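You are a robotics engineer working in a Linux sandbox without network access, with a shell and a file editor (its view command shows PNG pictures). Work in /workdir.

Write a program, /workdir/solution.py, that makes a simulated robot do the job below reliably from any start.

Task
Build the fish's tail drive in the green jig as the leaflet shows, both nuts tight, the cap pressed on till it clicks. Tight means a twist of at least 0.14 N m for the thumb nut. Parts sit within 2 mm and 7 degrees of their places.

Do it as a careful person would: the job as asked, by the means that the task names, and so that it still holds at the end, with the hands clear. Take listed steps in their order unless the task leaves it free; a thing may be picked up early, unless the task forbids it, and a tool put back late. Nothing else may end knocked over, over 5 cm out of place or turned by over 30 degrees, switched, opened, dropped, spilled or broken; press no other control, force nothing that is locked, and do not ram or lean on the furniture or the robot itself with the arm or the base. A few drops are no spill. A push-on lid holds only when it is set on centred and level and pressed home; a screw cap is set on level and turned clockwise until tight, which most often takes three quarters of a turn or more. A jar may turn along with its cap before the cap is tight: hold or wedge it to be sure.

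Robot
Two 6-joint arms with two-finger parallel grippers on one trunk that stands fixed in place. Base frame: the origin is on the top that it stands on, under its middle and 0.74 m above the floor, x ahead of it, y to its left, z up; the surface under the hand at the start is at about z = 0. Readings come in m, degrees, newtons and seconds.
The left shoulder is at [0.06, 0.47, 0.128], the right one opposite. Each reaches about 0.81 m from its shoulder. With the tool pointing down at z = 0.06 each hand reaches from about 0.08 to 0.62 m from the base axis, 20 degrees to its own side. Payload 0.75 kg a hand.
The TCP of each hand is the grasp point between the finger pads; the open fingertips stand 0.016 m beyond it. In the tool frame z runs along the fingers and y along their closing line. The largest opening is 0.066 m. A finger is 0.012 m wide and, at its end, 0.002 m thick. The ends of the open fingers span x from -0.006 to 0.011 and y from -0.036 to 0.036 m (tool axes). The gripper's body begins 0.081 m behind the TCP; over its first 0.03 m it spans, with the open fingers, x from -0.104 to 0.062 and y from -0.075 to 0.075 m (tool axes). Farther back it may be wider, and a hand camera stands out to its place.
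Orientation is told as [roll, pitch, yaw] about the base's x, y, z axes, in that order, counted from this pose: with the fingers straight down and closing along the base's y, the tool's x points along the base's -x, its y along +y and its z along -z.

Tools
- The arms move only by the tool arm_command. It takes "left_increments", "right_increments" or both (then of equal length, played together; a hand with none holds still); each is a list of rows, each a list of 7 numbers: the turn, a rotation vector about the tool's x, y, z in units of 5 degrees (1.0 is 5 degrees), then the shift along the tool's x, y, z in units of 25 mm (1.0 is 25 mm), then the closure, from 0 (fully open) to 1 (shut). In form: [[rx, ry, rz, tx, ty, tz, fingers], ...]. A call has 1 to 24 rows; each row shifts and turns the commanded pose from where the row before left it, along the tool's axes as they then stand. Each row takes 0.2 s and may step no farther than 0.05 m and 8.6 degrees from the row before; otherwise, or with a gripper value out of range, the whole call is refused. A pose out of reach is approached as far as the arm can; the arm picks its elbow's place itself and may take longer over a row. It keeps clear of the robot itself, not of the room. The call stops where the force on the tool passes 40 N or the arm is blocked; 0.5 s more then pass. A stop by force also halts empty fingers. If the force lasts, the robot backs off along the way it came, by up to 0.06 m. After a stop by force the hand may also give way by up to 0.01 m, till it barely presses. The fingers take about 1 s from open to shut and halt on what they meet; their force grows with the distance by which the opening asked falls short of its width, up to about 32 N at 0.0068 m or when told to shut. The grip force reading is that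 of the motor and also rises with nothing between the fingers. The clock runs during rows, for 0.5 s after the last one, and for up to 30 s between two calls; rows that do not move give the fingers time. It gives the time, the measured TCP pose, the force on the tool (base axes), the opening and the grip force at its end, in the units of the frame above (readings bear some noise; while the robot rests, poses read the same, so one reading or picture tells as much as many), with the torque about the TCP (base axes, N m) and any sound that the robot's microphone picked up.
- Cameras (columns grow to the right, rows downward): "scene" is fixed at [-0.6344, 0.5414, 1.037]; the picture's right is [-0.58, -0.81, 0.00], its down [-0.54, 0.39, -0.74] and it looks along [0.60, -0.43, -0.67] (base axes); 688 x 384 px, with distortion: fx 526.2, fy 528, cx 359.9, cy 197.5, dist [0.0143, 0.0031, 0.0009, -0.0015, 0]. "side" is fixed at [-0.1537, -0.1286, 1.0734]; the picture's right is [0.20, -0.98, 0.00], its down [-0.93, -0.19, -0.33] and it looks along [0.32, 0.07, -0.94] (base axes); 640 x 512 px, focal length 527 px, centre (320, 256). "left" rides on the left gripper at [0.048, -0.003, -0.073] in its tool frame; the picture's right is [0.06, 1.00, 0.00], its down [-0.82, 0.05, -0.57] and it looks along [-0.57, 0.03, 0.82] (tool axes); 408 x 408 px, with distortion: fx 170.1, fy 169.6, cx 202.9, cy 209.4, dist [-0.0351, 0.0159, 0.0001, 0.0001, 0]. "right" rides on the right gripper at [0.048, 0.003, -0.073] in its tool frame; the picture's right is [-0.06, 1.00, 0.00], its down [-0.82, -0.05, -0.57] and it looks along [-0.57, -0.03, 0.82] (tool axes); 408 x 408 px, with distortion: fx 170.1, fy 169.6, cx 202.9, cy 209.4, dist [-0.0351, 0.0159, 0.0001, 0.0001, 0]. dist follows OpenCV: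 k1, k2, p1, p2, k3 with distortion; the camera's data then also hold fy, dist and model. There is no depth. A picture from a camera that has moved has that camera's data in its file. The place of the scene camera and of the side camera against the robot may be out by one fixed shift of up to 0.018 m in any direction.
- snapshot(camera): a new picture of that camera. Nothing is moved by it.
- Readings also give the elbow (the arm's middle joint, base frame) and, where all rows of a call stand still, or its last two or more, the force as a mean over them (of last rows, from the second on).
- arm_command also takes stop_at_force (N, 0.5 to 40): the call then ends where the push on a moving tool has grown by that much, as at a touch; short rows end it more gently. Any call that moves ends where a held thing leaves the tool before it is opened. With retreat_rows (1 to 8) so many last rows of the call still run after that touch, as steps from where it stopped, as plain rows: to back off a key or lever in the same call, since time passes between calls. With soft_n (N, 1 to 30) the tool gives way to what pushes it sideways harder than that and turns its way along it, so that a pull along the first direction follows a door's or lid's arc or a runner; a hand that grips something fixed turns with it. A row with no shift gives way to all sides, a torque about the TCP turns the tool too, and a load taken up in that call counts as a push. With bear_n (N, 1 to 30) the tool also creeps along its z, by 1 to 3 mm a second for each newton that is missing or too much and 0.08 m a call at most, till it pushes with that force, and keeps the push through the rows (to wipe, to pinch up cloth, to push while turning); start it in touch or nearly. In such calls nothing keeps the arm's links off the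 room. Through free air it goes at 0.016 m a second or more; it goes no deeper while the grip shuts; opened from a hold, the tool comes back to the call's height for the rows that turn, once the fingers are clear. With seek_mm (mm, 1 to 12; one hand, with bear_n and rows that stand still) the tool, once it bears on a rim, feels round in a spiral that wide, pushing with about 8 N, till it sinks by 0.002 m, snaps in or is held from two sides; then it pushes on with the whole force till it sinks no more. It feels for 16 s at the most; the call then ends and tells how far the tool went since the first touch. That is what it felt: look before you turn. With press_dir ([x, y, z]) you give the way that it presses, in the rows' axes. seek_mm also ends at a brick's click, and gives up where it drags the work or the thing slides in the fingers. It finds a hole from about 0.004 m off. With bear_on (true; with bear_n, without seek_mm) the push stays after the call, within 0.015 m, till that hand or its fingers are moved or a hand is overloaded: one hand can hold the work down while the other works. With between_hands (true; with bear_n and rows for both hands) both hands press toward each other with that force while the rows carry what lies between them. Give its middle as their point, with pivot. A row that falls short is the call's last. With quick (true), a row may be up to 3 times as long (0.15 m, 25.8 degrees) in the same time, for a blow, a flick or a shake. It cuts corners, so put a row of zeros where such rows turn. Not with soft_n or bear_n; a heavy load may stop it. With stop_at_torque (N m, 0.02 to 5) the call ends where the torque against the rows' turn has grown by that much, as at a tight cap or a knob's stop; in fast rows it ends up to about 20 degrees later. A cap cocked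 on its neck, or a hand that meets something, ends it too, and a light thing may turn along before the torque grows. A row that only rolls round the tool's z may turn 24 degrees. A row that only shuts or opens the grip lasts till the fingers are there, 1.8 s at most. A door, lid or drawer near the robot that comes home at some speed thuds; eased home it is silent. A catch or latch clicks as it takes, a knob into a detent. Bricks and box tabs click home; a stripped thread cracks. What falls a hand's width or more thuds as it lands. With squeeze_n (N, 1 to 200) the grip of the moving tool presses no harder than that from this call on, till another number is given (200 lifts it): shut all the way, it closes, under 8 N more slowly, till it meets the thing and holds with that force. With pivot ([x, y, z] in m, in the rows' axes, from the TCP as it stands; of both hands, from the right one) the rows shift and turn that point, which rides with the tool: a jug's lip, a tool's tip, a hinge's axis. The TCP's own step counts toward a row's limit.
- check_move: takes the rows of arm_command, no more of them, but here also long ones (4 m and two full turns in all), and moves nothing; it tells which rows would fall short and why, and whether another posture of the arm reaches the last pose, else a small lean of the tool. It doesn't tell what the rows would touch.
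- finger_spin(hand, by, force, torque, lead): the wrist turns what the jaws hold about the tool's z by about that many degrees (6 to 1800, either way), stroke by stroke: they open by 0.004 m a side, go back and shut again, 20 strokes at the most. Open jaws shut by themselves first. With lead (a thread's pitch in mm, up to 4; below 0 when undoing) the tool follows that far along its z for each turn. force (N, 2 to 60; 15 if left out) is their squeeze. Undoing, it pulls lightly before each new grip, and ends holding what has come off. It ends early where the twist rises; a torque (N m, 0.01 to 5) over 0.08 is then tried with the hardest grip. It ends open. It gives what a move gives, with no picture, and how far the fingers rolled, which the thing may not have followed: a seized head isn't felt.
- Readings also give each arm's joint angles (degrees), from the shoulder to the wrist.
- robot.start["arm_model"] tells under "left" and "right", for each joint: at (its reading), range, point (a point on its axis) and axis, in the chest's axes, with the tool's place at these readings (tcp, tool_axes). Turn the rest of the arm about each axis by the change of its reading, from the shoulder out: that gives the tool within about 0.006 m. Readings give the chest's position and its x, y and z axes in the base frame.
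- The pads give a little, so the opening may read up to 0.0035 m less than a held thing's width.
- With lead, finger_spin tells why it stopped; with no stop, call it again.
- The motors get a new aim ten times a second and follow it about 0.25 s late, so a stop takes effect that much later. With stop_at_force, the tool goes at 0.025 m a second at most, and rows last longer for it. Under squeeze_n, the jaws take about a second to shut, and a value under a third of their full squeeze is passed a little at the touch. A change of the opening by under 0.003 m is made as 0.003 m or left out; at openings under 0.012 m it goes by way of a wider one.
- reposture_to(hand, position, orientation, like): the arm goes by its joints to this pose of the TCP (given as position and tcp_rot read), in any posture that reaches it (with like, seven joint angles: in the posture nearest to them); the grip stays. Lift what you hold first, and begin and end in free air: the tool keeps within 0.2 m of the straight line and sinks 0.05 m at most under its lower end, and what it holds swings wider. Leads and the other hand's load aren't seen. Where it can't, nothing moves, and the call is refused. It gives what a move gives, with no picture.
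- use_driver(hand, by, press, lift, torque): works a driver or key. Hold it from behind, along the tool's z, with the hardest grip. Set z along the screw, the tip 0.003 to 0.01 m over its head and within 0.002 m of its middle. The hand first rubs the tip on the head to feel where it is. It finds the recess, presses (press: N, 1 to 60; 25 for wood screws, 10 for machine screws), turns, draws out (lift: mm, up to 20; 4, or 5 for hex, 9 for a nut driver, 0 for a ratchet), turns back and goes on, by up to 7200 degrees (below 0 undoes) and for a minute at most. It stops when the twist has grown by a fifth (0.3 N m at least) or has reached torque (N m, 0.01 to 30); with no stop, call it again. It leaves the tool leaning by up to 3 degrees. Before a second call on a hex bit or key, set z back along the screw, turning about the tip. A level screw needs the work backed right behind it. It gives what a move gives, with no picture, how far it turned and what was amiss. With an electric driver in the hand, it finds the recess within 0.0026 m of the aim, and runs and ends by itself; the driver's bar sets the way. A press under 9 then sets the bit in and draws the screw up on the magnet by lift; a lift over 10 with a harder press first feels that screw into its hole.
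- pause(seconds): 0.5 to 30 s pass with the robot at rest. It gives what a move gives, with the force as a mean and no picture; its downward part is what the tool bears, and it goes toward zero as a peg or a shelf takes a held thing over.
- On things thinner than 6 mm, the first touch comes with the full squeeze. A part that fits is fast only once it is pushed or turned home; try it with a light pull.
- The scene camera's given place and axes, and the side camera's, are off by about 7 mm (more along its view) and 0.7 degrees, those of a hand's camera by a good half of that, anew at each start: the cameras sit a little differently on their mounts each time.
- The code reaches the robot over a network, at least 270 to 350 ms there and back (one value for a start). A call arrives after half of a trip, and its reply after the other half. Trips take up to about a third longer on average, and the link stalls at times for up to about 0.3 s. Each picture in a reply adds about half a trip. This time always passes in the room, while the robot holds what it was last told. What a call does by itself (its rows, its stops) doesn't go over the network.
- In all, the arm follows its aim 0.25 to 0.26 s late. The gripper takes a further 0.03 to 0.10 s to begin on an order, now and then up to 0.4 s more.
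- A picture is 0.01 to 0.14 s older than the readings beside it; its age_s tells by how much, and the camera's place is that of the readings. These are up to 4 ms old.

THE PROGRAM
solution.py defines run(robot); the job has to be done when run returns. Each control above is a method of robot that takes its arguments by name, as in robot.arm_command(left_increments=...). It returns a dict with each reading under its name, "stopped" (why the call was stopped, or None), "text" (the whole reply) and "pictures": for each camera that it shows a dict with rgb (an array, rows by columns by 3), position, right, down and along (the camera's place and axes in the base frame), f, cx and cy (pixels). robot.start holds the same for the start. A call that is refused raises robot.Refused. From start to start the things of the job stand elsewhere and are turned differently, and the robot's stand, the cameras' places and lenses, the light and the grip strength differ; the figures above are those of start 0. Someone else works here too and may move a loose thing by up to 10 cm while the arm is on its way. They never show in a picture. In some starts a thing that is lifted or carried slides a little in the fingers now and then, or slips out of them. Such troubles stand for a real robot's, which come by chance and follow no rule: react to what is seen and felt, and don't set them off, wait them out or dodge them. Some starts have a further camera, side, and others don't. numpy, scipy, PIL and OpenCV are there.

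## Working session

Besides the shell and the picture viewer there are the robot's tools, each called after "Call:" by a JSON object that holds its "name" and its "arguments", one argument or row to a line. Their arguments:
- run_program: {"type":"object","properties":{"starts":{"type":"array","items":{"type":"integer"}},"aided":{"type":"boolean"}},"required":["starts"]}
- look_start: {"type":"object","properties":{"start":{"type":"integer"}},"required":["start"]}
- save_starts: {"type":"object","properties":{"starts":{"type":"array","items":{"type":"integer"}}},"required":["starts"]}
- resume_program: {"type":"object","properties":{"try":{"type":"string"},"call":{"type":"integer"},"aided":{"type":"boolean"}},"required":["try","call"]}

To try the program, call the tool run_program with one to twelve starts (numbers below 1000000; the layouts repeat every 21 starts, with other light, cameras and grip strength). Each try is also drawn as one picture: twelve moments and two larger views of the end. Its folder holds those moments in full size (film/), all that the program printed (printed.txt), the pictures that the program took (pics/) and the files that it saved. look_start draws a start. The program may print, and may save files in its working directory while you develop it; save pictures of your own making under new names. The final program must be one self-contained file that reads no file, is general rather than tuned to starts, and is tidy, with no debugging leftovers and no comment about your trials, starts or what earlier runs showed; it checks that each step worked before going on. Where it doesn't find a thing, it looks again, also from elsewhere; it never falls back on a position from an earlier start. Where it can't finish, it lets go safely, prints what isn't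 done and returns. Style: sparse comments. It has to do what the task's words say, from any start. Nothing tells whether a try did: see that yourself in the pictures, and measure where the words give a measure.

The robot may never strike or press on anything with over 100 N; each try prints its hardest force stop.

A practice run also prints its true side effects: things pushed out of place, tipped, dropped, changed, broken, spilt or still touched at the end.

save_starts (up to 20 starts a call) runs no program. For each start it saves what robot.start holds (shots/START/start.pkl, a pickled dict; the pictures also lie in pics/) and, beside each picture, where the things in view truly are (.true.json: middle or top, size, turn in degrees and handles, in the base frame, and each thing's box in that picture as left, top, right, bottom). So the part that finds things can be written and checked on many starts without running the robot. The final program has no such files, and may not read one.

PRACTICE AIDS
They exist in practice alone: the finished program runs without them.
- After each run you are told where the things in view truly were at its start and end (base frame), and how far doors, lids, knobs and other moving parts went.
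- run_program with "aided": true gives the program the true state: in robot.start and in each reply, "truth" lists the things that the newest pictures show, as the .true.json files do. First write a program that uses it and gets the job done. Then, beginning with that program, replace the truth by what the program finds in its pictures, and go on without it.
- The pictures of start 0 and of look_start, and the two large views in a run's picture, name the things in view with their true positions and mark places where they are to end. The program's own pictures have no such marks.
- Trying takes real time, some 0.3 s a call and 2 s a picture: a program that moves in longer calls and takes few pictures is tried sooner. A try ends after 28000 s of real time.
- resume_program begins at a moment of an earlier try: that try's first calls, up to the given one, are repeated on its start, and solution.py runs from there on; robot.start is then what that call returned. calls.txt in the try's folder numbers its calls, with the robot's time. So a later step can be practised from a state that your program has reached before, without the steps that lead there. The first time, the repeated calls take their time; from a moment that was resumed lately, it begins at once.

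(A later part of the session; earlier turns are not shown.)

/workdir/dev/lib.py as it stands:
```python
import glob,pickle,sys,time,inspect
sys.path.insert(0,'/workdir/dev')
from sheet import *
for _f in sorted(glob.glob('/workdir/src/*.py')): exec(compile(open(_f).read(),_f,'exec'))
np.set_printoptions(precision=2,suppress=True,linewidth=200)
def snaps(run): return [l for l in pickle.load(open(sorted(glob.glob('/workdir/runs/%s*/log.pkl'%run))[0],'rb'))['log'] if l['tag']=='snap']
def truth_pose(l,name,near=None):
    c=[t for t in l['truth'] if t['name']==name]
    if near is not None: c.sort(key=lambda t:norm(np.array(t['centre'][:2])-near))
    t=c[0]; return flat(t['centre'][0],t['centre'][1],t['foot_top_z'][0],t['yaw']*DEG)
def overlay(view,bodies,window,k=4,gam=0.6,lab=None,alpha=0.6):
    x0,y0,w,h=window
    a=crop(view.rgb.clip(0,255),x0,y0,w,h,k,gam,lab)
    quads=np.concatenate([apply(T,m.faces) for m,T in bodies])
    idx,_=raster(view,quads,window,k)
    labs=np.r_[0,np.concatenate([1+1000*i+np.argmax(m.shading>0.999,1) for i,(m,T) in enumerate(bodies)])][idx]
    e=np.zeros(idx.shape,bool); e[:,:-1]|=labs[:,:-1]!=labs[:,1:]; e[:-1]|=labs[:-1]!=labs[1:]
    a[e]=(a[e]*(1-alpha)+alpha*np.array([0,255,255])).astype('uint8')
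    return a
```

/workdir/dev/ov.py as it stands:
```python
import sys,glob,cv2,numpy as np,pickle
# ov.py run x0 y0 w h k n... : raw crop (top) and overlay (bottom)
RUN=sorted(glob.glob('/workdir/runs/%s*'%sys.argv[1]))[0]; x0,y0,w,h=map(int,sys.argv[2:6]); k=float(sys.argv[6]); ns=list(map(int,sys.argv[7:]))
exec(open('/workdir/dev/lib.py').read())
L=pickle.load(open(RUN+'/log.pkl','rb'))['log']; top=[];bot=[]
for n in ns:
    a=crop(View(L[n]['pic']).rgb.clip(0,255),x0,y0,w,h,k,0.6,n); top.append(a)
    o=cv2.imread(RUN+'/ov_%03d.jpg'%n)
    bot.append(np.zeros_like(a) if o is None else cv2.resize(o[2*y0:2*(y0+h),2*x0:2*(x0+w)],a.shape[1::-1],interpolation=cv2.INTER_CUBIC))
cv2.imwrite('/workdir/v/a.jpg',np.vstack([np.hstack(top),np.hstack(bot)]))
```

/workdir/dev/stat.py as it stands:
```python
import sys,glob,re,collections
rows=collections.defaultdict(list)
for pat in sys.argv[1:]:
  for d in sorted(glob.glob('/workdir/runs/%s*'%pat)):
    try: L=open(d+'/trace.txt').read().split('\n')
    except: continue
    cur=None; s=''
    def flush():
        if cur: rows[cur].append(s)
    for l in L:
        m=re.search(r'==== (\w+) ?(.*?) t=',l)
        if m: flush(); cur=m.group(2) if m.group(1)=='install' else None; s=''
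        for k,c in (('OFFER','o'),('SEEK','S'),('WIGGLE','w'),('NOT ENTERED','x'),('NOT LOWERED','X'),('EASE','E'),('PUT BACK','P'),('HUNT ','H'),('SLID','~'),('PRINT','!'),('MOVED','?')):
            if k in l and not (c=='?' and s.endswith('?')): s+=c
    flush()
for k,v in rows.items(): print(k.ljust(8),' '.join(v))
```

Call:
{"name": "run_program", "arguments": {
  "starts": [315,316,317,318,319,320,321,322,323,324],
  "aided": true
}}

```text
start 315: the program ran to its end; ended at 3347 s after 1433 calls; force stops 0; side effects: none; picture: runs/075_start315/film.png
truly, at the start (base frame, m): drive chassis middle [0.263, 0.366, 0.024], turned 28.0 degrees; drive motor middle [0.198, 0.102, 0.008], turned 156.0 degrees; crown gear middle [0.142, 0.118, 0.008], turned 126.0 degrees; middle gear middle [0.042, 0.198, 0.008], turned -156.0 degrees; sector gear middle [0.249, 0.045, 0.017], turned 57.0 degrees; gear bridge middle [0.102, -0.248, 0.015], turned -75.0 degrees; fin arm middle [0.222, -0.462, 0.011], turned 129.0 degrees; tail fin middle [0.297, -0.343, 0.095], turned 1.0 degrees; thumb nut middle [0.2, -0.234, 0.008], turned 122.0 degrees; thumb nut middle [0.275, -0.065, 0.008], turned 89.0 degrees; shaft cap middle [0.207, -0.402, 0.007], turned -82.0 degrees; fin stand middle [0.297, -0.343, 0.012], turned -89.0 degrees; bridge rest middle [0.102, -0.251, 0.006], turned -75.0 degrees; leaflet middle [0.459, -0.049, 0.133], turned -81.0 degrees
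truly, at the end (base frame, m): drive chassis middle [0.165, -0.05, 0.034], turned -90.0 degrees; drive motor middle [0.165, -0.008, 0.022], turned -91.0 degrees; crown gear middle [0.165, -0.037, 0.022], turned 94.0 degrees; middle gear middle [0.165, -0.057, 0.03], turned -146.0 degrees; sector gear middle [0.165, -0.082, 0.046], turned -92.0 degrees; gear bridge middle [0.165, -0.049, 0.042], turned -91.0 degrees; fin arm middle [0.164, -0.084, 0.058], turned 88.0 degrees; tail fin middle [0.336, -0.344, 0.095], turned 1.0 degrees; thumb nut middle [0.164, -0.121, 0.053], turned 27.0 degrees; thumb nut middle [0.165, 0.021, 0.053], turned 99.0 degrees; shaft cap middle [0.154, -0.103, 0.051], turned 92.0 degrees; fin stand middle [0.336, -0.343, 0.012], turned -89.0 degrees; bridge rest middle [0.102, -0.251, 0.006], turned -75.0 degrees
the left arm stopped: stopped in row 6 (left hand): the held thing left the tool; the commanded pose is now the measured one; trying again
the chassis fell beside its seat; trying again
the right arm stopped: stopped in row 7 (right hand): the held thing left the tool; the commanded pose is now the measured one; trying again
the nut 2 fell beside its seat; trying again
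the nut 2 has to be taken anew; trying again
the right arm stopped: stopped in row 10 (right hand): the held thing left the tool; the commanded pose is now the measured one; trying again
the nut 2 fell beside its seat; trying again
the right arm stopped: stopped in row 8 (right hand): the held thing left the tool; the commanded pose is now the measured one; trying again
the arm fell beside its seat; trying again
the arm has to be taken anew; trying again
the cap is nowhere to be seen; trying again
the cap is nowhere to be seen; trying again
the cap is nowhere to be seen; trying again
the cap is nowhere to be seen; trying again
the cap is nowhere to be seen; trying again
the cap is nowhere to be seen; trying again
the cap is nowhere to be seen; trying again
the cap is nowhere to be seen; trying again
the cap is nowhere to be seen; trying again
the cap is nowhere to be seen; trying again
the cap is nowhere to be seen; trying again
the cap is nowhere to be seen; trying again
FAILED at install cap Trouble('it did not work out in twelve tries')

start 316: the program ran to its end; ended at 1470 s after 693 calls; force stops 0; side effects: none; picture: runs/075_start316/film.png
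truly, at the start (base frame, m): drive chassis middle [0.229, 0.339, 0.024], turned 146.0 degrees; drive motor middle [0.005, 0.16, 0.008], turned 12.0 degrees; crown gear middle [0.259, 0.222, 0.008], turned -55.0 degrees; middle gear middle [0.203, 0.192, 0.008], turned -95.0 degrees; sector gear middle [0.234, 0.087, 0.017], turned -70.0 degrees; gear bridge middle [0.038, -0.235, 0.015], turned -104.0 degrees; fin arm middle [0.201, -0.144, 0.011], turned 87.0 degrees; tail fin middle [0.279, -0.271, 0.095], turned 0.0 degrees; thumb nut middle [0.246, -0.021, 0.008], turned -5.0 degrees; thumb nut middle [0.111, -0.34, 0.008], turned 176.0 degrees; shaft cap middle [0.319, -0.03, 0.007], turned -48.0 degrees; leaflet middle [0.483, 0.177, 0.133], turned -79.0 degrees; fin stand middle [0.279, -0.271, 0.012], turned -90.0 degrees; bridge rest middle [0.037, -0.237, 0.006], turned -104.0 degrees
truly, at the end (base frame, m): drive chassis middle [0.165, 0.05, 0.034], turned -90.0 degrees; drive motor middle [0.165, 0.091, 0.022], turned -90.0 degrees; crown gear middle [0.165, 0.062, 0.022], turned -86.0 degrees; middle gear middle [0.165, 0.042, 0.03], turned -123.0 degrees; sector gear middle [0.165, 0.017, 0.046], turned -88.0 degrees; gear bridge middle [0.165, 0.05, 0.042], turned -91.0 degrees; fin arm middle [0.165, 0.015, 0.058], turned -88.0 degrees; tail fin middle [0.165, 0.015, 0.137], turned -88.0 degrees; thumb nut middle [0.165, 0.121, 0.053], turned -83.0 degrees; thumb nut middle [0.164, -0.021, 0.053], turned 153.0 degrees; shaft cap middle [0.165, 0.015, 0.062], turned -26.0 degrees; fin stand middle [0.279, -0.271, 0.012], turned -90.0 degrees; leaflet middle [0.483, 0.177, 0.133], turned -79.0 degrees; bridge rest middle [0.037, -0.237, 0.006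], turned -104.0 degrees
finished

start 317: the program ran to its end; ended at 1692 s after 782 calls; force stops 0; side effects: none; picture: runs/075_start317/film.png
truly, at the start (base frame, m): drive chassis middle [0.292, 0.372, 0.024], turned 19.0 degrees; drive motor middle [0.196, 0.179, 0.008], turned -72.0 degrees; crown gear middle [0.038, 0.09, 0.008], turned -39.0 degrees; middle gear middle [0.113, 0.172, 0.008], turned 141.0 degrees; sector gear middle [0.263, -0.14, 0.017], turned 98.0 degrees; gear bridge middle [0.002, -0.216, 0.015], turned -78.0 degrees; fin arm middle [0.264, 0.017, 0.011], turned -3.0 degrees; tail fin middle [0.148, -0.242, 0.095], turned 18.0 degrees; thumb nut middle [0.094, -0.007, 0.008], turned -92.0 degrees; thumb nut middle [0.268, -0.073, 0.008], turned 16.0 degrees; shaft cap middle [0.066, -0.342, 0.007], turned 153.0 degrees; leaflet middle [0.427, -0.016, 0.133], turned -86.0 degrees; fin stand middle [0.148, -0.242, 0.012], turned -72.0 degrees; bridge rest middle [0.002, -0.218, 0.006], turned -78.0 degrees
truly, at the end (base frame, m): drive chassis middle [0.165, -0.05, 0.034], turned -90.0 degrees; drive motor middle [0.165, -0.009, 0.022], turned -90.0 degrees; crown gear middle [0.165, -0.038, 0.022], turned -149.0 degrees; middle gear middle [0.165, -0.058, 0.03], turned 158.0 degrees; sector gear middle [0.165, -0.082, 0.046], turned -90.0 degrees; gear bridge middle [0.165, -0.049, 0.042], turned -91.0 degrees; fin arm middle [0.164, -0.085, 0.058], turned -90.0 degrees; tail fin middle [0.165, -0.084, 0.137], turned -90.0 degrees; thumb nut middle [0.166, 0.021, 0.053], turned -159.0 degrees; thumb nut middle [0.165, -0.121, 0.053], turned 7.0 degrees; shaft cap middle [0.165, -0.084, 0.062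], turned 133.0 degrees; fin stand middle [0.169, -0.236, 0.012], turned -70.0 degrees; bridge rest middle [0.002, -0.218, 0.006], turned -78.0 degrees
finished

start 318: the program ran to its end; ended at 1581 s after 720 calls; force stops 0; side effects: none; picture: runs/075_start318/film.png
truly, at the start (base frame, m): drive chassis middle [0.202, 0.313, 0.024], turned -125.0 degrees; drive motor middle [0.071, 0.202, 0.008], turned -109.0 degrees; crown gear middle [0.012, 0.121, 0.008], turned 119.0 degrees; middle gear middle [0.238, 0.078, 0.008], turned 25.0 degrees; sector gear middle [0.069, 0.316, 0.017], turned -67.0 degrees; gear bridge middle [0.027, -0.177, 0.015], turned -96.0 degrees; fin arm middle [0.219, -0.195, 0.011], turned 88.0 degrees; tail fin middle [0.172, -0.326, 0.095], turned 30.0 degrees; thumb nut middle [0.266, -0.057, 0.008], turned -135.0 degrees; thumb nut middle [0.213, -0.132, 0.008], turned 48.0 degrees; shaft cap middle [0.071, 0.019, 0.007], turned -161.0 degrees; fin stand middle [0.172, -0.326, 0.012], turned -60.0 degrees; leaflet middle [0.504, 0.065, 0.133], turned -89.0 degrees
truly, at the end (base frame, m): drive chassis middle [0.165, 0.0, 0.034], turned -90.0 degrees; drive motor middle [0.166, 0.041, 0.022], turned -90.0 degrees; crown gear middle [0.165, 0.012, 0.022], turned 109.0 degrees; middle gear middle [0.165, -0.008, 0.03], turned -26.0 degrees; sector gear middle [0.165, -0.032, 0.046], turned -89.0 degrees; gear bridge middle [0.165, 0.0, 0.042], turned -91.0 degrees; fin arm middle [0.165, -0.034, 0.058], turned 90.0 degrees; tail fin middle [0.166, -0.034, 0.137], turned -90.0 degrees; thumb nut middle [0.165, 0.071, 0.053], turned -123.0 degrees; thumb nut middle [0.164, -0.071, 0.053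], turned 16.0 degrees; shaft cap middle [0.165, -0.035, 0.062], turned -127.0 degrees; fin stand middle [0.172, -0.326, 0.012], turned -60.0 degrees
finished

start 319: the program ran to its end; ended at 1677 s after 753 calls; force stops 0; side effects: none; picture: runs/075_start319/film.png
truly, at the start (base frame, m): drive chassis middle [0.125, 0.258, 0.024], turned -125.0 degrees; drive motor middle [0.349, 0.408, 0.008], turned 70.0 degrees; crown gear middle [0.225, 0.255, 0.008], turned 63.0 degrees; middle gear middle [0.216, 0.433, 0.008], turned 66.0 degrees; sector gear middle [0.338, 0.046, 0.017], turned -20.0 degrees; gear bridge middle [0.03, -0.198, 0.015], turned -123.0 degrees; fin arm middle [0.247, -0.109, 0.011], turned 71.0 degrees; tail fin middle [0.19, -0.265, 0.095], turned 29.0 degrees; thumb nut middle [0.254, 0.013, 0.008], turned -12.0 degrees; thumb nut middle [0.33, -0.194, 0.008], turned -132.0 degrees; shaft cap middle [0.068, -0.343, 0.007], turned 45.0 degrees; leaflet middle [0.494, 0.081, 0.133], turned -95.0 degrees; fin stand middle [0.19, -0.265, 0.012], turned -61.0 degrees; bridge rest middle [0.029, -0.2, 0.006], turned -123.0 degrees
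truly, at the end (base frame, m): drive chassis middle [0.165, 0.05, 0.034], turned -90.0 degrees; drive motor middle [0.166, 0.091, 0.022], turned -90.0 degrees; crown gear middle [0.165, 0.062, 0.022], turned 14.0 degrees; middle gear middle [0.165, 0.043, 0.03], turned -20.0 degrees; sector gear middle [0.164, 0.017, 0.046], turned -91.0 degrees; gear bridge middle [0.165, 0.05, 0.042], turned -91.0 degrees; fin arm middle [0.164, 0.016, 0.058], turned 89.0 degrees; tail fin middle [0.164, 0.016, 0.137], turned -91.0 degrees; thumb nut middle [0.166, 0.121, 0.053], turned -28.0 degrees; thumb nut middle [0.164, -0.021, 0.053], turned -135.0 degrees; shaft cap middle [0.164, 0.015, 0.062], turned 101.0 degrees; fin stand middle [0.19, -0.265, 0.012], turned -60.0 degrees; bridge rest middle [0.029, -0.2, 0.006], turned -123.0 degrees
the left arm stopped: stopped in row 7 (left hand): the held thing left the tool; the commanded pose is now the measured one; trying again
the chassis fell beside its seat; trying again
the fingers did not close on nut 1; trying again
finished

start 320: the program ran to its end; ended at 1571 s after 781 calls; force stops 0; side effects: none; picture: runs/075_start320/film.png
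truly, at the start (base frame, m): drive chassis middle [0.252, 0.068, 0.024], turned -77.0 degrees; drive motor middle [0.21, 0.411, 0.008], turned -108.0 degrees; crown gear middle [0.234, 0.186, 0.008], turned 100.0 degrees; middle gear middle [0.108, 0.345, 0.008], turned -16.0 degrees; sector gear middle [0.343, 0.296, 0.017], turned -140.0 degrees; gear bridge middle [0.055, -0.138, 0.015], turned -84.0 degrees; fin arm middle [0.073, -0.287, 0.011], turned 19.0 degrees; tail fin middle [0.251, -0.203, 0.095], turned -8.0 degrees; thumb nut middle [0.174, -0.24, 0.008], turned -8.0 degrees; thumb nut middle [0.252, -0.055, 0.008], turned -40.0 degrees; shaft cap middle [0.12, -0.297, 0.007], turned -65.0 degrees; leaflet middle [0.416, 0.017, 0.133], turned -90.0 degrees; fin stand middle [0.251, -0.203, 0.012], turned -98.0 degrees; bridge rest middle [0.055, -0.141, 0.006], turned -84.0 degrees
truly, at the end (base frame, m): drive chassis middle [0.165, 0.05, 0.034], turned -90.0 degrees; drive motor middle [0.165, 0.092, 0.022], turned -90.0 degrees; crown gear middle [0.165, 0.063, 0.022], turned 83.0 degrees; middle gear middle [0.165, 0.043, 0.03], turned -16.0 degrees; sector gear middle [0.165, 0.018, 0.046], turned -90.0 degrees; gear bridge middle [0.164, 0.05, 0.042], turned -90.0 degrees; fin arm middle [0.165, 0.016, 0.058], turned -89.0 degrees; tail fin middle [0.164, 0.015, 0.137], turned -89.0 degrees; thumb nut middle [0.164, -0.021, 0.053], turned -86.0 degrees; thumb nut middle [0.166, 0.121, 0.053], turned 101.0 degrees; shaft cap middle [0.165, 0.015, 0.062], turned -62.0 degrees; fin stand middle [0.252, -0.203, 0.012], turned -98.0 degrees
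the motor has to be taken anew; trying again
finished

start 321: the program ran to its end; ended at 2440 s after 1133 calls; force stops 0; side effects: none; picture: runs/075_start321/film.png
truly, at the start (base frame, m): drive chassis middle [0.279, 0.104, 0.024], turned -50.0 degrees; drive motor middle [0.197, 0.405, 0.008], turned -97.0 degrees; crown gear middle [0.27, 0.239, 0.008], turned 151.0 degrees; middle gear middle [0.1, 0.183, 0.008], turned -54.0 degrees; sector gear middle [0.275, -0.021, 0.017], turned 50.0 degrees; gear bridge middle [0.093, -0.124, 0.015], turned -69.0 degrees; fin arm middle [0.101, -0.297, 0.011], turned 6.0 degrees; tail fin middle [0.21, -0.261, 0.095], turned 7.0 degrees; thumb nut middle [0.018, -0.16, 0.008], turned -25.0 degrees; thumb nut middle [0.058, -0.284, 0.008], turned -6.0 degrees; shaft cap middle [0.267, -0.136, 0.007], turned -153.0 degrees; leaflet middle [0.494, 0.012, 0.133], turned -98.0 degrees; fin stand middle [0.21, -0.261, 0.012], turned -83.0 degrees; bridge rest middle [0.094, -0.126, 0.006], turned -69.0 degrees
truly, at the end (base frame, m): drive chassis middle [0.165, 0.05, 0.034], turned -90.0 degrees; drive motor middle [0.166, 0.092, 0.022], turned -91.0 degrees; crown gear middle [0.165, 0.063, 0.022], turned 119.0 degrees; middle gear middle [0.165, 0.043, 0.03], turned -47.0 degrees; sector gear middle [0.165, 0.018, 0.046], turned -90.0 degrees; gear bridge middle [0.165, 0.051, 0.042], turned -91.0 degrees; fin arm middle [0.165, 0.015, 0.058], turned -91.0 degrees; tail fin middle [0.21, -0.261, 0.095], turned 7.0 degrees; thumb nut middle [0.164, -0.021, 0.053], turned -61.0 degrees; thumb nut middle [0.166, 0.121, 0.053], turned 70.0 degrees; shaft cap middle [0.313, 0.236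, 0.007], turned 15.0 degrees; fin stand middle [0.21, -0.261, 0.012], turned -83.0 degrees
the motor has to be taken anew; trying again
the cap has to be taken anew; trying again
the cap has to be taken anew; trying again
the cap has to be taken anew; trying again
the cap has to be taken anew; trying again
the cap has to be taken anew; trying again
the cap has to be taken anew; trying again
the cap has to be taken anew; trying again
the cap has to be taken anew; trying again
the cap has to be taken anew; trying again
the cap has to be taken anew; trying again
the cap has to be taken anew; trying again
the cap has to be taken anew; trying again
FAILED at install cap Trouble('it did not work out in twelve tries')

start 322: the program ran to its end; ended at 1808 s after 771 calls; force stops 0; side effects: none; picture: runs/075_start322/film.png
truly, at the start (base frame, m): drive chassis middle [0.067, 0.201, 0.024], turned 91.0 degrees; drive motor middle [0.162, 0.193, 0.008], turned -61.0 degrees; crown gear middle [0.076, 0.066, 0.008], turned -150.0 degrees; middle gear middle [0.168, 0.317, 0.008], turned 74.0 degrees; sector gear middle [0.148, 0.112, 0.017], turned -108.0 degrees; gear bridge middle [0.026, -0.281, 0.015], turned -92.0 degrees; fin arm middle [0.009, -0.116, 0.011], turned -93.0 degrees; tail fin middle [0.359, -0.245, 0.095], turned 32.0 degrees; thumb nut middle [0.202, -0.334, 0.008], turned -97.0 degrees; thumb nut middle [0.268, -0.046, 0.008], turned 72.0 degrees; shaft cap middle [0.301, -0.382, 0.007], turned -116.0 degrees; leaflet middle [0.468, 0.1, 0.133], turned -78.0 degrees; fin stand middle [0.359, -0.245, 0.012], turned -58.0 degrees; bridge rest middle [0.026, -0.284, 0.006], turned -92.0 degrees
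truly, at the end (base frame, m): drive chassis middle [0.166, -0.049, 0.034], turned -90.0 degrees; drive motor middle [0.166, -0.009, 0.022], turned -90.0 degrees; crown gear middle [0.166, -0.037, 0.022], turned 140.0 degrees; middle gear middle [0.166, -0.057, 0.03], turned 46.0 degrees; sector gear middle [0.166, -0.082, 0.046], turned -91.0 degrees; gear bridge middle [0.165, -0.049, 0.042], turned -90.0 degrees; fin arm middle [0.166, -0.083, 0.058], turned -91.0 degrees; tail fin middle [0.165, -0.083, 0.137], turned -91.0 degrees; thumb nut middle [0.166, -0.12, 0.053], turned -61.0 degrees; thumb nut middle [0.166, 0.022, 0.053], turned 83.0 degrees; shaft cap middle [0.165, -0.084, 0.062], turned -41.0 degrees; fin stand middle [0.359, -0.245, 0.012], turned -58.0 degrees; bridge rest middle [0.026, -0.284, 0.006], turned -92.0 degrees
the fin sat askew; trying again
finished

start 323: the program ran to its end; ended at 1643 s after 765 calls; force stops 0; side effects: none; picture: runs/075_start323/film.png
truly, at the start (base frame, m): drive chassis middle [0.214, -0.387, 0.024], turned -107.0 degrees; drive motor middle [0.295, -0.153, 0.008], turned -59.0 degrees; crown gear middle [0.064, -0.237, 0.008], turned 69.0 degrees; middle gear middle [0.252, -0.217, 0.008], turned 158.0 degrees; sector gear middle [0.119, -0.336, 0.017], turned 146.0 degrees; gear bridge middle [0.263, 0.184, 0.015], turned 60.0 degrees; fin arm middle [0.03, -0.135, 0.011], turned 54.0 degrees; tail fin middle [-0.03, 0.267, 0.095], turned 167.0 degrees; thumb nut middle [0.074, 0.086, 0.008], turned -179.0 degrees; thumb nut middle [-0.046, 0.14, 0.008], turned 26.0 degrees; shaft cap middle [0.023, 0.122, 0.007], turned -164.0 degrees; bridge rest middle [0.264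, 0.186, 0.006], turned 60.0 degrees
truly, at the end (base frame, m): drive chassis middle [0.135, -0.05, 0.034], turned 90.0 degrees; drive motor middle [0.135, -0.091, 0.022], turned 89.0 degrees; crown gear middle [0.135, -0.062, 0.022], turned 56.0 degrees; middle gear middle [0.135, -0.042, 0.03], turned -177.0 degrees; sector gear middle [0.136, -0.017, 0.046], turned 90.0 degrees; gear bridge middle [0.136, -0.05, 0.042], turned 89.0 degrees; fin arm middle [0.136, -0.015, 0.058], turned -90.0 degrees; tail fin middle [0.136, -0.015, 0.137], turned -90.0 degrees; thumb nut middle [0.136, 0.021, 0.053], turned 94.0 degrees; thumb nut middle [0.134, -0.121, 0.053], turned 100.0 degrees; shaft cap middle [0.136, -0.015, 0.062], turned 170.0 degrees; bridge rest middle [0.264, 0.186, 0.006], turned 60.0 degrees; fin stand middle [-0.029, 0.267, 0.012], turned 77.0 degrees
the left arm stopped: left hand out of reach, approached as far as the arm can; trying again
finished

start 324: the program did not end by itself; ended at 1706 s after 673 calls; force stops 0; side effects: none; picture: runs/075_start324/film.png
truly, at the start (base frame, m): drive chassis middle [0.011, 0.259, 0.024], turned 99.0 degrees; drive motor middle [0.173, 0.194, 0.008], turned -137.0 degrees; crown gear middle [0.208, 0.345, 0.008], turned 92.0 degrees; middle gear middle [0.236, 0.418, 0.008], turned 39.0 degrees; sector gear middle [0.264, 0.269, 0.017], turned -104.0 degrees; gear bridge middle [-0.04, -0.185, 0.015], turned -67.0 degrees; fin arm middle [0.232, 0.039, 0.011], turned 142.0 degrees; tail fin middle [0.228, -0.157, 0.095], turned 40.0 degrees; thumb nut middle [0.038, -0.265, 0.008], turned -167.0 degrees; thumb nut middle [0.096, -0.27, 0.008], turned 74.0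 degrees; shaft cap middle [0.061, -0.311, 0.007], turned -19.0 degrees; leaflet middle [0.452, 0.016, 0.133], turned -89.0 degrees; fin stand middle [0.228, -0.157, 0.012], turned -50.0 degrees; bridge rest middle [-0.039, -0.187, 0.006], turned -67.0 degrees
truly, at the end (base frame, m): drive chassis middle [0.114, 0.049, 0.034], turned -90.0 degrees; drive motor middle [0.114, 0.091, 0.022], turned -90.0 degrees; crown gear middle [0.114, 0.062, 0.022], turned 46.0 degrees; middle gear middle [0.114, 0.042, 0.03], turned -23.0 degrees; sector gear middle [0.131, 0.013, 0.036], turned -84.0 degrees; gear bridge middle [-0.04, -0.185, 0.015], turned -67.0 degrees; fin arm middle [0.232, 0.039, 0.011], turned 142.0 degrees; tail fin middle [0.228, -0.157, 0.095], turned 40.0 degrees; thumb nut middle [0.038, -0.265, 0.008], turned -167.0 degrees; thumb nut middle [0.096, -0.27, 0.008], turned 74.0 degrees; shaft cap middle [0.061, -0.311, 0.007], turned -19.0 degrees; fin stand middle [0.228, -0.157, 0.012], turned -50.0 degrees; bridge rest middle [-0.039, -0.187, 0.006], turned -67.0 degrees; leaflet middle [0.452, 0.016, 0.133], turned -89.0 degrees
the sector is nowhere to be seen; trying again
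the sector is nowhere to be seen; trying again
the sector is nowhere to be seen; trying again
the sector is nowhere to be seen; trying again
the sector is nowhere to be seen; trying again
the sector is nowhere to be seen; trying again
the sector is nowhere to be seen; trying again
the sector is nowhere to be seen; trying again
the sector is nowhere to be seen; trying again
the sector is nowhere to be seen; trying again
```

```bash
cd /workdir; python dev/stat.py 075; echo; sed -n '/install cap/,$p' runs/075_start315/trace.txt | head -50 | cut -c1-230
```

```text
chassis  ! H! ow o o o ! H! ?~ow o ow ow ow ow
crown    o o o o o~w oS o o o ?oS
motor    ?Ho o owS ow o~~w P! ow P! ow o ow owSw
middle   oS o o o ~o o o oS o oS
sector   oSw o o o o o o ow o ~oSH! H! H! H! H! H! H! H! H! H! 
bridge   oww ow ow ow ow o~ oww oww o
nut 1    o o oxo oxo o o o o ! o
nut 2    ! H! P! ! H! o o o o o o o o ?Ho
arm      ?! H! ?P! o ow o o o o o o o
cap      Ho~H! H! H! H! H! H! H! H! H! H! H! H! o ?o oxo o o ?HP! P! P! P! P! P! P! P! P! P! P! P! o o
fin      o o o o o oEE! o o

[886] ==== install cap t=1933 cpu 171 mem 412
[890] plan cap cost 0.5 right yaw 60 lean 8 width 14
[895]  loose cap NOT SEEN pic 138 TRUTH [ 162. -381.] yaw -135 tilt 0 z [ 0. 13.]
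[895]  HUNT cap
[901]  HUNTED cap [ 164.2 -380.4    0. ] yaw 0.0 tilt 0.0 TRUTH [ 162. -381.] yaw -135 tilt 0 z [ 0. 13.]
[914]  EXAMINED cap pic 141 share 0.65 [ 164.4 -380.5   -0.3] yaw -0.1 tilt 0.0 TRUTH [ 162. -381.] yaw -135 tilt 0 z [ 0. 13.] cpu 1
[915] plan cap cost 1.1 right yaw 45 lean 8 width 14
[920]  loose cap pic 144 share 0.71 moved [-0.7 -0.6 -0.4  0.   0.   0.8] [ 163.7 -381.1   -0.7] yaw 0.7 tilt 0.0 TRUTH [ 162. -381.] yaw -135 tilt 0 z [ 0. 13.]
[924]  loose cap pic 145 share 0.36 moved [ 0.2  0.5 -0.4  0.   0.  -0.2] [ 163.9 -380.6   -1.1] yaw 0.6 tilt 0.0 TRUTH [ 162. -381.] yaw -135 tilt 0 z [ 0. 13.]
[928]  held cap pic 146 share 0.78 change [ 0.1 -0.  -0.1  0.1  0.   0.3  1.2] gap 12.7 TRUTH [ 162. -382.] yaw -135 tilt 0 z [25. 38.]
[931]   OFFER [0. 0.]
[932]  works cap pic 147 shares [0.36 0.71 0.86 0.9 ] tool [ 0.1 -0.3  0.3 -0.  -0.1 -0. ] first [ 0.1 -0.  -0.1 -0.  -0.  -0.8  2.5] off [ -0.1   0.1  15.3   0.7   0.1 119.7]
[932]    SLID 147 [-2.2 -0.   5.6  0.1  0.6 -0.6]
[932]  works cap pic 147 shares [0.45 0.71 0.86 0.9 ] tool [ 0.1 -0.3  0.3 -0.  -0.1 -0. ] first [ 0.1  0.  -0.  -0.  -0.   1.3  1.7] off [ -1.4   0.6   9.4  -0.   -0.1 121.6]
[933]    offset [0.7 7.4] xy [0.3 0.6] F [ 1.1  3.8 -1.8]
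[935]    offset [0.4 9.7] xy [ 0.2 -0.3] F [-0.2  0.4 -1.2]
[936]    offset [0.8 2.8] xy [ 0.1 -0.8] F [ 0.3 -1.5 -1.6]
[938]  works cap pic 148 shares [0.45 0.73 0.84 0.  ] tool [-0.3  0.1  0.3 -0.1 -0.2  0. ] first [ 0.2  0.1  0.3  0.   0.   0.6 -3.3] off [  1.7  -0.6   0.1  -0.2  -0.1 120.6]
[938]    offset [1.8 0.1] xy [-0.6 -1.7] F [-0.8 -4.4 -1.1]
[938]   LET GO swing -1.6
[943]  seated cap pic 149 shares [0.6  0.78 0.83 0.84] tool [ 0.3  0.4  0.1  0.1 -0.2  0. ] col 0.00 off [  0.9   1.9   4.3   1.3 -11.  120.5] TRUTH [ 154. -103.] yaw 92 tilt 180 z [45. 58.]
[947]  seated cap pic 150 shares [0.51 0.69 0.9  0.73] tool [-0.5 -0.6  0.2 -0.1  0.3 -0. ] col 0.00 off [ -0.6  -2.3   4.7  -9.2  17.2 118.1] TRUTH [ 154. -103.] yaw 92 tilt 180 z [45. 58.]
[947]  CHECK cap None TRUTH [ 154. -103.] yaw 92 tilt 180 z [45. 58.]
[947]  HUNT cap
[981] PRINT the cap is nowhere to be seen; trying again
[981] ==== install cap t=2155 cpu 187 mem 433
[984]  seated cap pic 166 shares [0.64 0.8  0.82 0.88] tool [ 0.2  0.1  0.1 -0.  -0.1 -0. ] col 0.00 off [  1.3   3.    1.6  13.4 -11.9   4.4] TRUTH [ 154. -103.] yaw 92 tilt 180 z [45. 58.]
[988]  seated cap pic 167 shares [0.48 0.65 0.88 0.76] tool [-0.5 -0.3  0.2 -0.   0.2  0. ] col 0.00 off [-1.5 -2.1  4.2 -9.5 12.   1.5] TRUTH [ 154. -103.] yaw 92 tilt 180 z [45. 58.]
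[988]  CHECK cap None TRUTH [ 154. -103.] yaw 92 tilt 180 z [45. 58.]
[988]  HUNT cap
[1022] PRINT the cap is nowhere to be seen; trying again
[1022] ==== install cap t=2264 cpu 198 mem 485
[1025]  seated cap pic 183 shares [0.53 0.68 0.87 0.78] tool [-0.6 -0.2  0.2 -0.1  0.4  0. ] col 0.00 off [ 0.5 -1.9  3.1 -5.7 -8.7 -0.3] TRUTH [ 154. -103.] yaw 92 tilt 180 z [45. 58.]
[1029]  seated cap pic 184 shares [0.64 0.8  0.82 0.82] tool [ 0.2 -0.   0.2 -0.  -0.2  0.1] col 0.00 off [ 0.8  1.5  1.7  2.1 -0.7  1. ] TRUTH [ 154. -103.] yaw 92 tilt 180 z [45. 58.]
[1029]  CHECK cap None TRUTH [ 154. -103.] yaw 92 tilt 180 z [45. 58.]
[1029]  HUNT cap
[1063] PRINT the cap is nowhere to be seen; trying again
[1063] ==== install cap t=2373 cpu 209 mem 537
[1066]  seated cap pic 200 shares [0.65 0.78 0.83 0.85] tool [ 0.6  0.1  0.   0.1 -0.2 -0. ] col 0.00 off [  1.2   2.2   3.    9.1 -10.2   3.7] TRUTH [ 154. -103.] yaw 92 tilt 180 z [45. 58.]
[1070]  seated cap pic 201 shares [0.47 0.68 0.87 0.73] tool [-0.5 -0.3  0.1 -0.   0.3  0.1] col 0.00 off [  0.4  -2.8   4.4 -10.7  -9.7  -1.7] TRUTH [ 154. -103.] yaw 92 tilt 180 z [45. 58.]
[1070]  CHECK cap None TRUTH [ 154. -103.] yaw 92 tilt 180 z [45. 58.]
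[1070]  HUNT cap
[1104] PRINT the cap is nowhere to be seen; trying again
[1104] ==== install cap t=2477 cpu 220 mem 587
[1107]  seated cap pic 217 shares [0.65 0.8  0.82 0.87] tool [ 0.3  0.1  0.2  0.  -0.2  0. ] col 0.00 off [ 0.9  1.1  4.2  7.5 -2.2 -2.8] TRUTH [ 154. -103.] yaw 92 tilt 180 z [45. 58.]
[1111]  seated cap pic 218 shares [0.46 0.67 0.87 0.72] tool [-0.2 -0.4  0.2 -0.1  0.2  0. ] col 0.00 off [ 0.4 -1.6  4.8 -7.  -7.  -1.5] TRUTH [ 154. -103.] yaw 92 tilt 180 z [45. 58.]
[1111]  CHECK cap None TRUTH [ 154. -103.] yaw 92 tilt 180 z [45. 58.]
[1111]  HUNT cap
[1145] PRINT the cap is nowhere to be seen; trying again
[1145] ==== install cap t=2592 cpu 231 mem 638
```

```bash
cd /workdir; sed -n '/install cap/,$p' runs/075_start321/trace.txt | head -40 | cut -c1-200; echo ......; sed -n '/install sector/,$p' runs/075_start324/trace.txt | head -50 | cut -c1-230; tail -5 runs/075_start324/trace.txt; tail -5 runs/075_start324/printed.txt
```

```text
[676] ==== install cap t=1312 cpu 146 mem 396
[676] plan cap cost 0.4 right yaw 60 lean 0 width 14
[680]    ?? MOVED cap [ 267. -136.    7.] [ 336. -132.    7.] tilt 0
[681]  loose cap NOT SEEN pic 90 TRUTH [ 336. -132.] yaw -155 tilt 0 z [ 0. 13.]
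[681]  HUNT cap
[688]  HUNTED cap [ 332.8 -136.5    0. ] yaw 0.0 tilt 0.0 TRUTH [ 336. -132.] yaw -155 tilt 0 z [ 0. 13.]
[700]  EXAMINED cap pic 95 share 0.82 [ 333.  -135.6   12.4] yaw -66.7 tilt 179.8 TRUTH [ 336. -132.] yaw -155 tilt 0 z [ 0. 13.] cpu 1
[700] plan cap cost 12.3 left yaw 60 lean 142 width 14
[707]  loose cap pic 96 share 0.85 moved [-1.7 -0.9  1.6 -0.2 -0.3 -1.6] [ 334.7 -136.5   10.8] yaw 6.1 tilt 179.7 TRUTH [ 336. -132.] yaw -155 tilt 0 z [ 0. 13.]
[711]  loose cap pic 97 share 0.67 moved [-0.5 -1.4  0.4  1.8 -1.1 -0.4] [ 335.2 -137.8   10.4] yaw -48.3 tilt 177.7 TRUTH [ 336. -132.] yaw -155 tilt 0 z [ 0. 13.]
[715]  held cap pic 98 share 0.84 change [-0.1  0.1  0.1  0.3 -0.1 -0.5 -0. ] gap 13.0 TRUTH [ 336. -132.] yaw -155 tilt 0 z [22. 35.]
[715]   PUT BACK
[715]   BERTH [297.5 227.9  10. ] yaw 15.2 tilt 106.5 cpu 0
[722] PRINT the cap has to be taken anew; trying again
[723] ==== install cap t=1430 cpu 149 mem 396
[737]  EXAMINED cap pic 100 share 0.81 [306.1 234.2   6.5] yaw -165.0 tilt 90.4 TRUTH [299. 236.] yaw 110 tilt 87 z [-3. 17.] cpu 1
[737] plan cap cost 12.2 left yaw 0 lean 52 width 14
[743]  loose cap pic 102 share 0.67 moved [ 0.2 -0.9 -0.3 -2.4  2.4 -0.1] [306.1 235.2   6.3] yaw -162.6 tilt 92.8 TRUTH [299. 236.] yaw 110 tilt 87 z [-3. 17.]
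[747]  loose cap pic 103 share 0.61 moved [ 1.3 -0.2  0.2  2.  -1.6  0.8] [306.  235.3   4.9] yaw -164.6 tilt 91.2 TRUTH [299. 236.] yaw 110 tilt 87 z [-3. 17.]
[749]  loose cap pic 104 share 0.57 moved [ 1.  -0.  -0.3 -1.1 -1.3  1.1] [306.2 235.4   3.9] yaw -163.5 tilt 89.9 TRUTH [299. 236.] yaw 110 tilt 87 z [-3. 17.]
[753]  held cap pic 105 share 0.79 change [ 0.2  0.1 -0.2  0.  -1.   0.4  0.7] gap 13.0 TRUTH [299. 237.] yaw 108 tilt 87 z [21. 42.]
[753]   PUT BACK
[753]   BERTH [304.7 229.9   1.6] yaw -162.2 tilt 12.9 cpu 0
[760] PRINT the cap has to be taken anew; trying again
[761] ==== install cap t=1520 cpu 154 mem 396
[775]  EXAMINED cap pic 106 share 0.87 [306.1 230.6  12.4] yaw -34.4 tilt 179.3 TRUTH [307. 234.] yaw 151 tilt 0 z [ 0. 13.] cpu 1
[775] plan cap cost 12.2 left yaw -117 lean 143 width 14
[782]  loose cap pic 109 share 0.69 moved [-0.6 -0.4  0.  -1.1 -1.4 -0.4] [306.7 230.3  12.4] yaw 23.5 tilt 178.0 TRUTH [307. 234.] yaw 151 tilt 0 z [ 0. 13.]
[786]  loose cap pic 110 share 0.41 moved [ 0.5  0.1  0.1 -0.1 -0.4 -0.2] [306.2 230.4  12.3] yaw 23.9 tilt 177.6 TRUTH [307. 234.] yaw 151 tilt 0 z [ 0. 13.]
[788]  loose cap pic 111 share 0.57 moved [-0.5 -0.3  0.2  0.4  0.5  0.3] [306.7 230.1  12.1] yaw 17.5 tilt 178.1 TRUTH [307. 234.] yaw 151 tilt 0 z [ 0. 13.]
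[792]  held cap pic 112 share 0.81 change [ 0.4  1.1  0.1  0.2  0.  -0.3  2.9] gap 13.0 TRUTH [306. 234.] yaw 151 tilt 0 z [23. 36.]
[792]   PUT BACK
[792]   BERTH [309.2 231.    9.6] yaw -166.1 tilt 104.5 cpu 0
[800] PRINT the cap has to be taken anew; trying again
[801] ==== install cap t=1623 cpu 156 mem 396
[815]  EXAMINED cap pic 115 share 0.66 [297.  228.2   6.4] yaw 15.5 tilt 91.4 TRUTH [304. 234.] yaw -74 tilt 90 z [-3. 17.] cpu 1
[815] plan cap cost 12.6 left yaw -180 lean 53 width 14
[821]  loose cap pic 116 share 0.77 moved [ 1.   0.1 -0.8  0.1  0.2 -0. ] [296.2 228.1   5.4] yaw 15.3 tilt 91.6 TRUTH [304. 234.] yaw -74 tilt 90 z [-3. 17.]
[825]  loose cap pic 117 share 0.65 moved [-0.3 -0.  -0.9 -0.2  2.   0.7] [295.3 227.9   5.8] yaw 15.5 tilt 93.6 TRUTH [304. 234.] yaw -74 tilt 90 z [-3. 17.]
[829]  held cap pic 118 share 0.89 change [-0.  -0.1  0.  -0.1 -1.4 -0.9  0.4] gap 13.2 TRUTH [304. 234.] yaw -75 tilt 90 z [22. 41.]
......
[203] ==== install sector t=516 cpu 71 mem 348
[203] plan sector cost 0.4 left yaw 60 lean 0 width 13
[207]  loose sector pic 47 share 0.75 moved [-0.2  1.8  0.5  0.   0.  -1.3] [268.5 262.7   0.5] yaw -104.8 tilt 0.0 TRUTH [264. 269.] yaw -104 tilt 0 z [ 0. 34.]
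[211]  loose sector pic 48 share 0.63 moved [ 0.2  0.1 -0.   0.   0.  -0.3] [268.5 262.5   0.5] yaw -105.1 tilt 0.0 TRUTH [264. 269.] yaw -104 tilt 0 z [ 0. 34.]
[215]    SLID 49 [ 1.8  0.4 -5.5 -0.2 10.  -1.5]
[215]  held sector pic 49 share 0.06 change [-0.2 -0.2  0.3 -1.2  0.7 -0.7 -2.3] gap 11.8 TRUTH [267. 269.] yaw -103 tilt 0 z [25. 59.]
[218]   OFFER [0. 0.]
[219]  works sector pic 50 shares [0.19 0.75 0.63] tool [ 1.7 -0.4 -0.3 -0.6 -0.4 -0.1] first [-0.  -0.1 -0.1 -0.3 -0.  -0.2 -0.8] off [ 0.2 -2.  17.4  0.3 -0.1 -0.7]
[220]    offset [ 2.2 17.3] xy [-1.2 -1.8] F [-0.3 -3.6  3.5]
[222]    offset [ 1.5 16.9] xy [ 1.  -1.2] F [-0.2  4.7  3.6]
[224]    offset [ 2.8 16.8] xy [ 1.1 -2.5] F [ 0.3 -0.7  5. ]
[225]    offset [ 5.3 15.6] xy [ 2.8 -4.6] F [ 1.3 -2.  10.3]
[226]    !!  stopped in row 3 (left hand): it sank and bears again, or is held from two sides; the commanded pose is now the measured one
[227]    sync moved [0.1 0.4 0.2] F before [0.3 2.1 1. ]
[227]    SEEK went [  6.5   0.3 -14.6] F [-0.4  4.4 -1.4]
[227]    offset [10.1  1. ] xy [ 9.1 -4.3] F [-0.4  4.4 -1.4]
[229]  works sector pic 51 shares [0.07 0.75 0.52] tool [ 1.4  0.1  0.1 -0.3 -0.4 -0. ] first [-0.6 -0.2 -0.2 -0.5  0.1 -2.6 -1.1] off [ 2.5  9.   0.3 -0.5  0.1 -1.7]
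[229]    offset [9.3 0.2] xy [ 8.9 -2.5] F [ 1.  -1.9  0.1]
[229]   LET GO swing 0.0
[231]  HUNT sector
[268] PRINT the sector is nowhere to be seen; trying again
[268] ==== install sector t=662 cpu 78 mem 365
[273]  seated sector pic 67 shares [0.21 0.22 0.36] tool [ 0.7 -2.1  0.4 -0.2 -0.1  0.1] col 0.18 off [ -1.9   0.3   6.9   0.2 -16.3   2.5] TRUTH [131.  13.] yaw -84 tilt 21 z [12. 60.]
[277]  seated sector pic 68 shares [0.22 0.52 0.69] tool [ 2.2 -0.7  1.2 -0.5 -0.  -0.1] col 0.37 off [ -0.1   2.3  -2.    3.8 -13.5   1.3] TRUTH [131.  13.] yaw -84 tilt 21 z [12. 60.]
[277]  CHECK sector None TRUTH [131.  13.] yaw -84 tilt 21 z [12. 60.]
[277]  HUNT sector
[313] PRINT the sector is nowhere to be seen; trying again
[313] ==== install sector t=777 cpu 90 mem 415
[318]  seated sector pic 84 shares [0.11 0.22 0.37] tool [ 1.1 -2.   0.3 -0.3 -0.3  0. ] col 0.40 off [-0.1  0.  -2.3  0.2 -0.2 -0.8] TRUTH [131.  13.] yaw -84 tilt 21 z [12. 60.]
[322]  seated sector pic 85 shares [0.18 0.6  0.73] tool [ 3.6 -1.9 -0.2 -0.8 -0.1 -0.2] col 0.29 off [-0.1  0.1 -8.2  0.6 -0.5 -1.2] TRUTH [131.  13.] yaw -84 tilt 21 z [12. 60.]
[322]  CHECK sector None TRUTH [131.  13.] yaw -84 tilt 21 z [12. 60.]
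[322]  HUNT sector
[357] PRINT the sector is nowhere to be seen; trying again
[357] ==== install sector t=890 cpu 102 mem 465
[362]  seated sector pic 101 shares [0.11 0.23 0.3 ] tool [ 0.5 -1.9  0.6 -0.2 -0.2 -0.3] col 0.41 off [-0.1  0.  -2.6 -0.1  0.   0.6] TRUTH [131.  13.] yaw -84 tilt 21 z [12. 60.]
[366]  seated sector pic 102 shares [0.21 0.61 0.73] tool [ 3.3 -2.2 -0.3 -0.8 -0.2 -0.2] col 0.35 off [  0.4   2.4  -1.4   3.5 -12.3   2. ] TRUTH [131.  13.] yaw -84 tilt 21 z [12. 60.]
[366]  CHECK sector None TRUTH [131.  13.] yaw -84 tilt 21 z [12. 60.]
[366]  HUNT sector
[402] PRINT the sector is nowhere to be seen; trying again
[402] ==== install sector t=1001 cpu 115 mem 518
[407]  seated sector pic 118 shares [0.1  0.47 0.37] tool [ 2.2 -2.7  0.  -0.5 -0.2  0.5] col 0.29 off [-0.1  0.   1.7 -0.2  0.1  1.5] TRUTH [131.  13.] yaw -84 tilt 21 z [12. 60.]
[411]  seated sector pic 119 shares [0.2  0.59 0.73] tool [ 3.6 -1.7 -0.3 -0.8 -0.2 -0.2] col 0.33 off [  0.6   2.   -1.9   3.1 -13.    1.3] TRUTH [131.  13.] yaw -84 tilt 21 z [12. 60.]
[411]  CHECK sector None TRUTH [131.  13.] yaw -84 tilt 21 z [12. 60.]
[411]  HUNT sector
[446] PRINT the sector is nowhere to be seen; trying again
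[446] ==== install sector t=1120 cpu 127 mem 569
[451]  seated sector pic 135 shares [0.14 0.24 0.38] tool [ 0.1 -2.3  0.6 -0.2 -0.3 -0.3] col 0.32 off [-0.5  2.2  0.8  3.4 10.6  5.4] TRUTH [131.  13.] yaw -84 tilt 21 z [12. 60.]
[455]  seated sector pic 136 shares [0.27 0.52 0.69] tool [ 2.  -0.8  1.  -0.6 -0.1 -0.1] col 0.41 off [ -0.9   2.5  -0.3   2.8 -14.1  -5.4] TRUTH [131.  13.] yaw -84 tilt 21 z [12. 60.]
[455]  CHECK sector None TRUTH [131.  13.] yaw -84 tilt 21 z [12. 60.]
[455]  HUNT sector
[633]  seated sector pic 204 shares [0.19 0.63 0.72] tool [ 3.8 -1.7 -0.3 -0.8 -0.2 -0.2] col 0.28 off [-0.1  0.1 -8.1  0.3 -0.5 -1.5] TRUTH [131.  13.] yaw -84 tilt 21 z [12. 60.]
[633]  CHECK sector None TRUTH [131.  13.] yaw -84 tilt 21 z [12. 60.]
[633]  HUNT sector
[668] PRINT the sector is nowhere to be seen; trying again
[668] ==== install sector t=1691 cpu 194 mem 766
the sector is nowhere to be seen; trying again
the sector is nowhere to be seen; trying again
the sector is nowhere to be seen; trying again
the sector is nowhere to be seen; trying again
the sector is nowhere to be seen; trying again
```

```bash
cd /workdir; export OMP_NUM_THREADS=1; python dev/ov.py 075_start324 130 130 150 150 2 48 49 50 51; cp v/a.jpg v/b.jpg; python dev/ov.py 075_start315 140 150 130 130 2.3 146 147 148 149
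```

```text
Traceback (most recent call last):
  File "/workdir/dev/ov.py", line 5, in <module>
    L=pickle.load(open(RUN+'/log.pkl','rb'))['log']; top=[];bot=[]
                  ~~~~^^^^^^^^^^^^^^^^^^^^^
FileNotFoundError: [Errno 2] No such file or directory: '/workdir/runs/075_start324/log.pkl'
```

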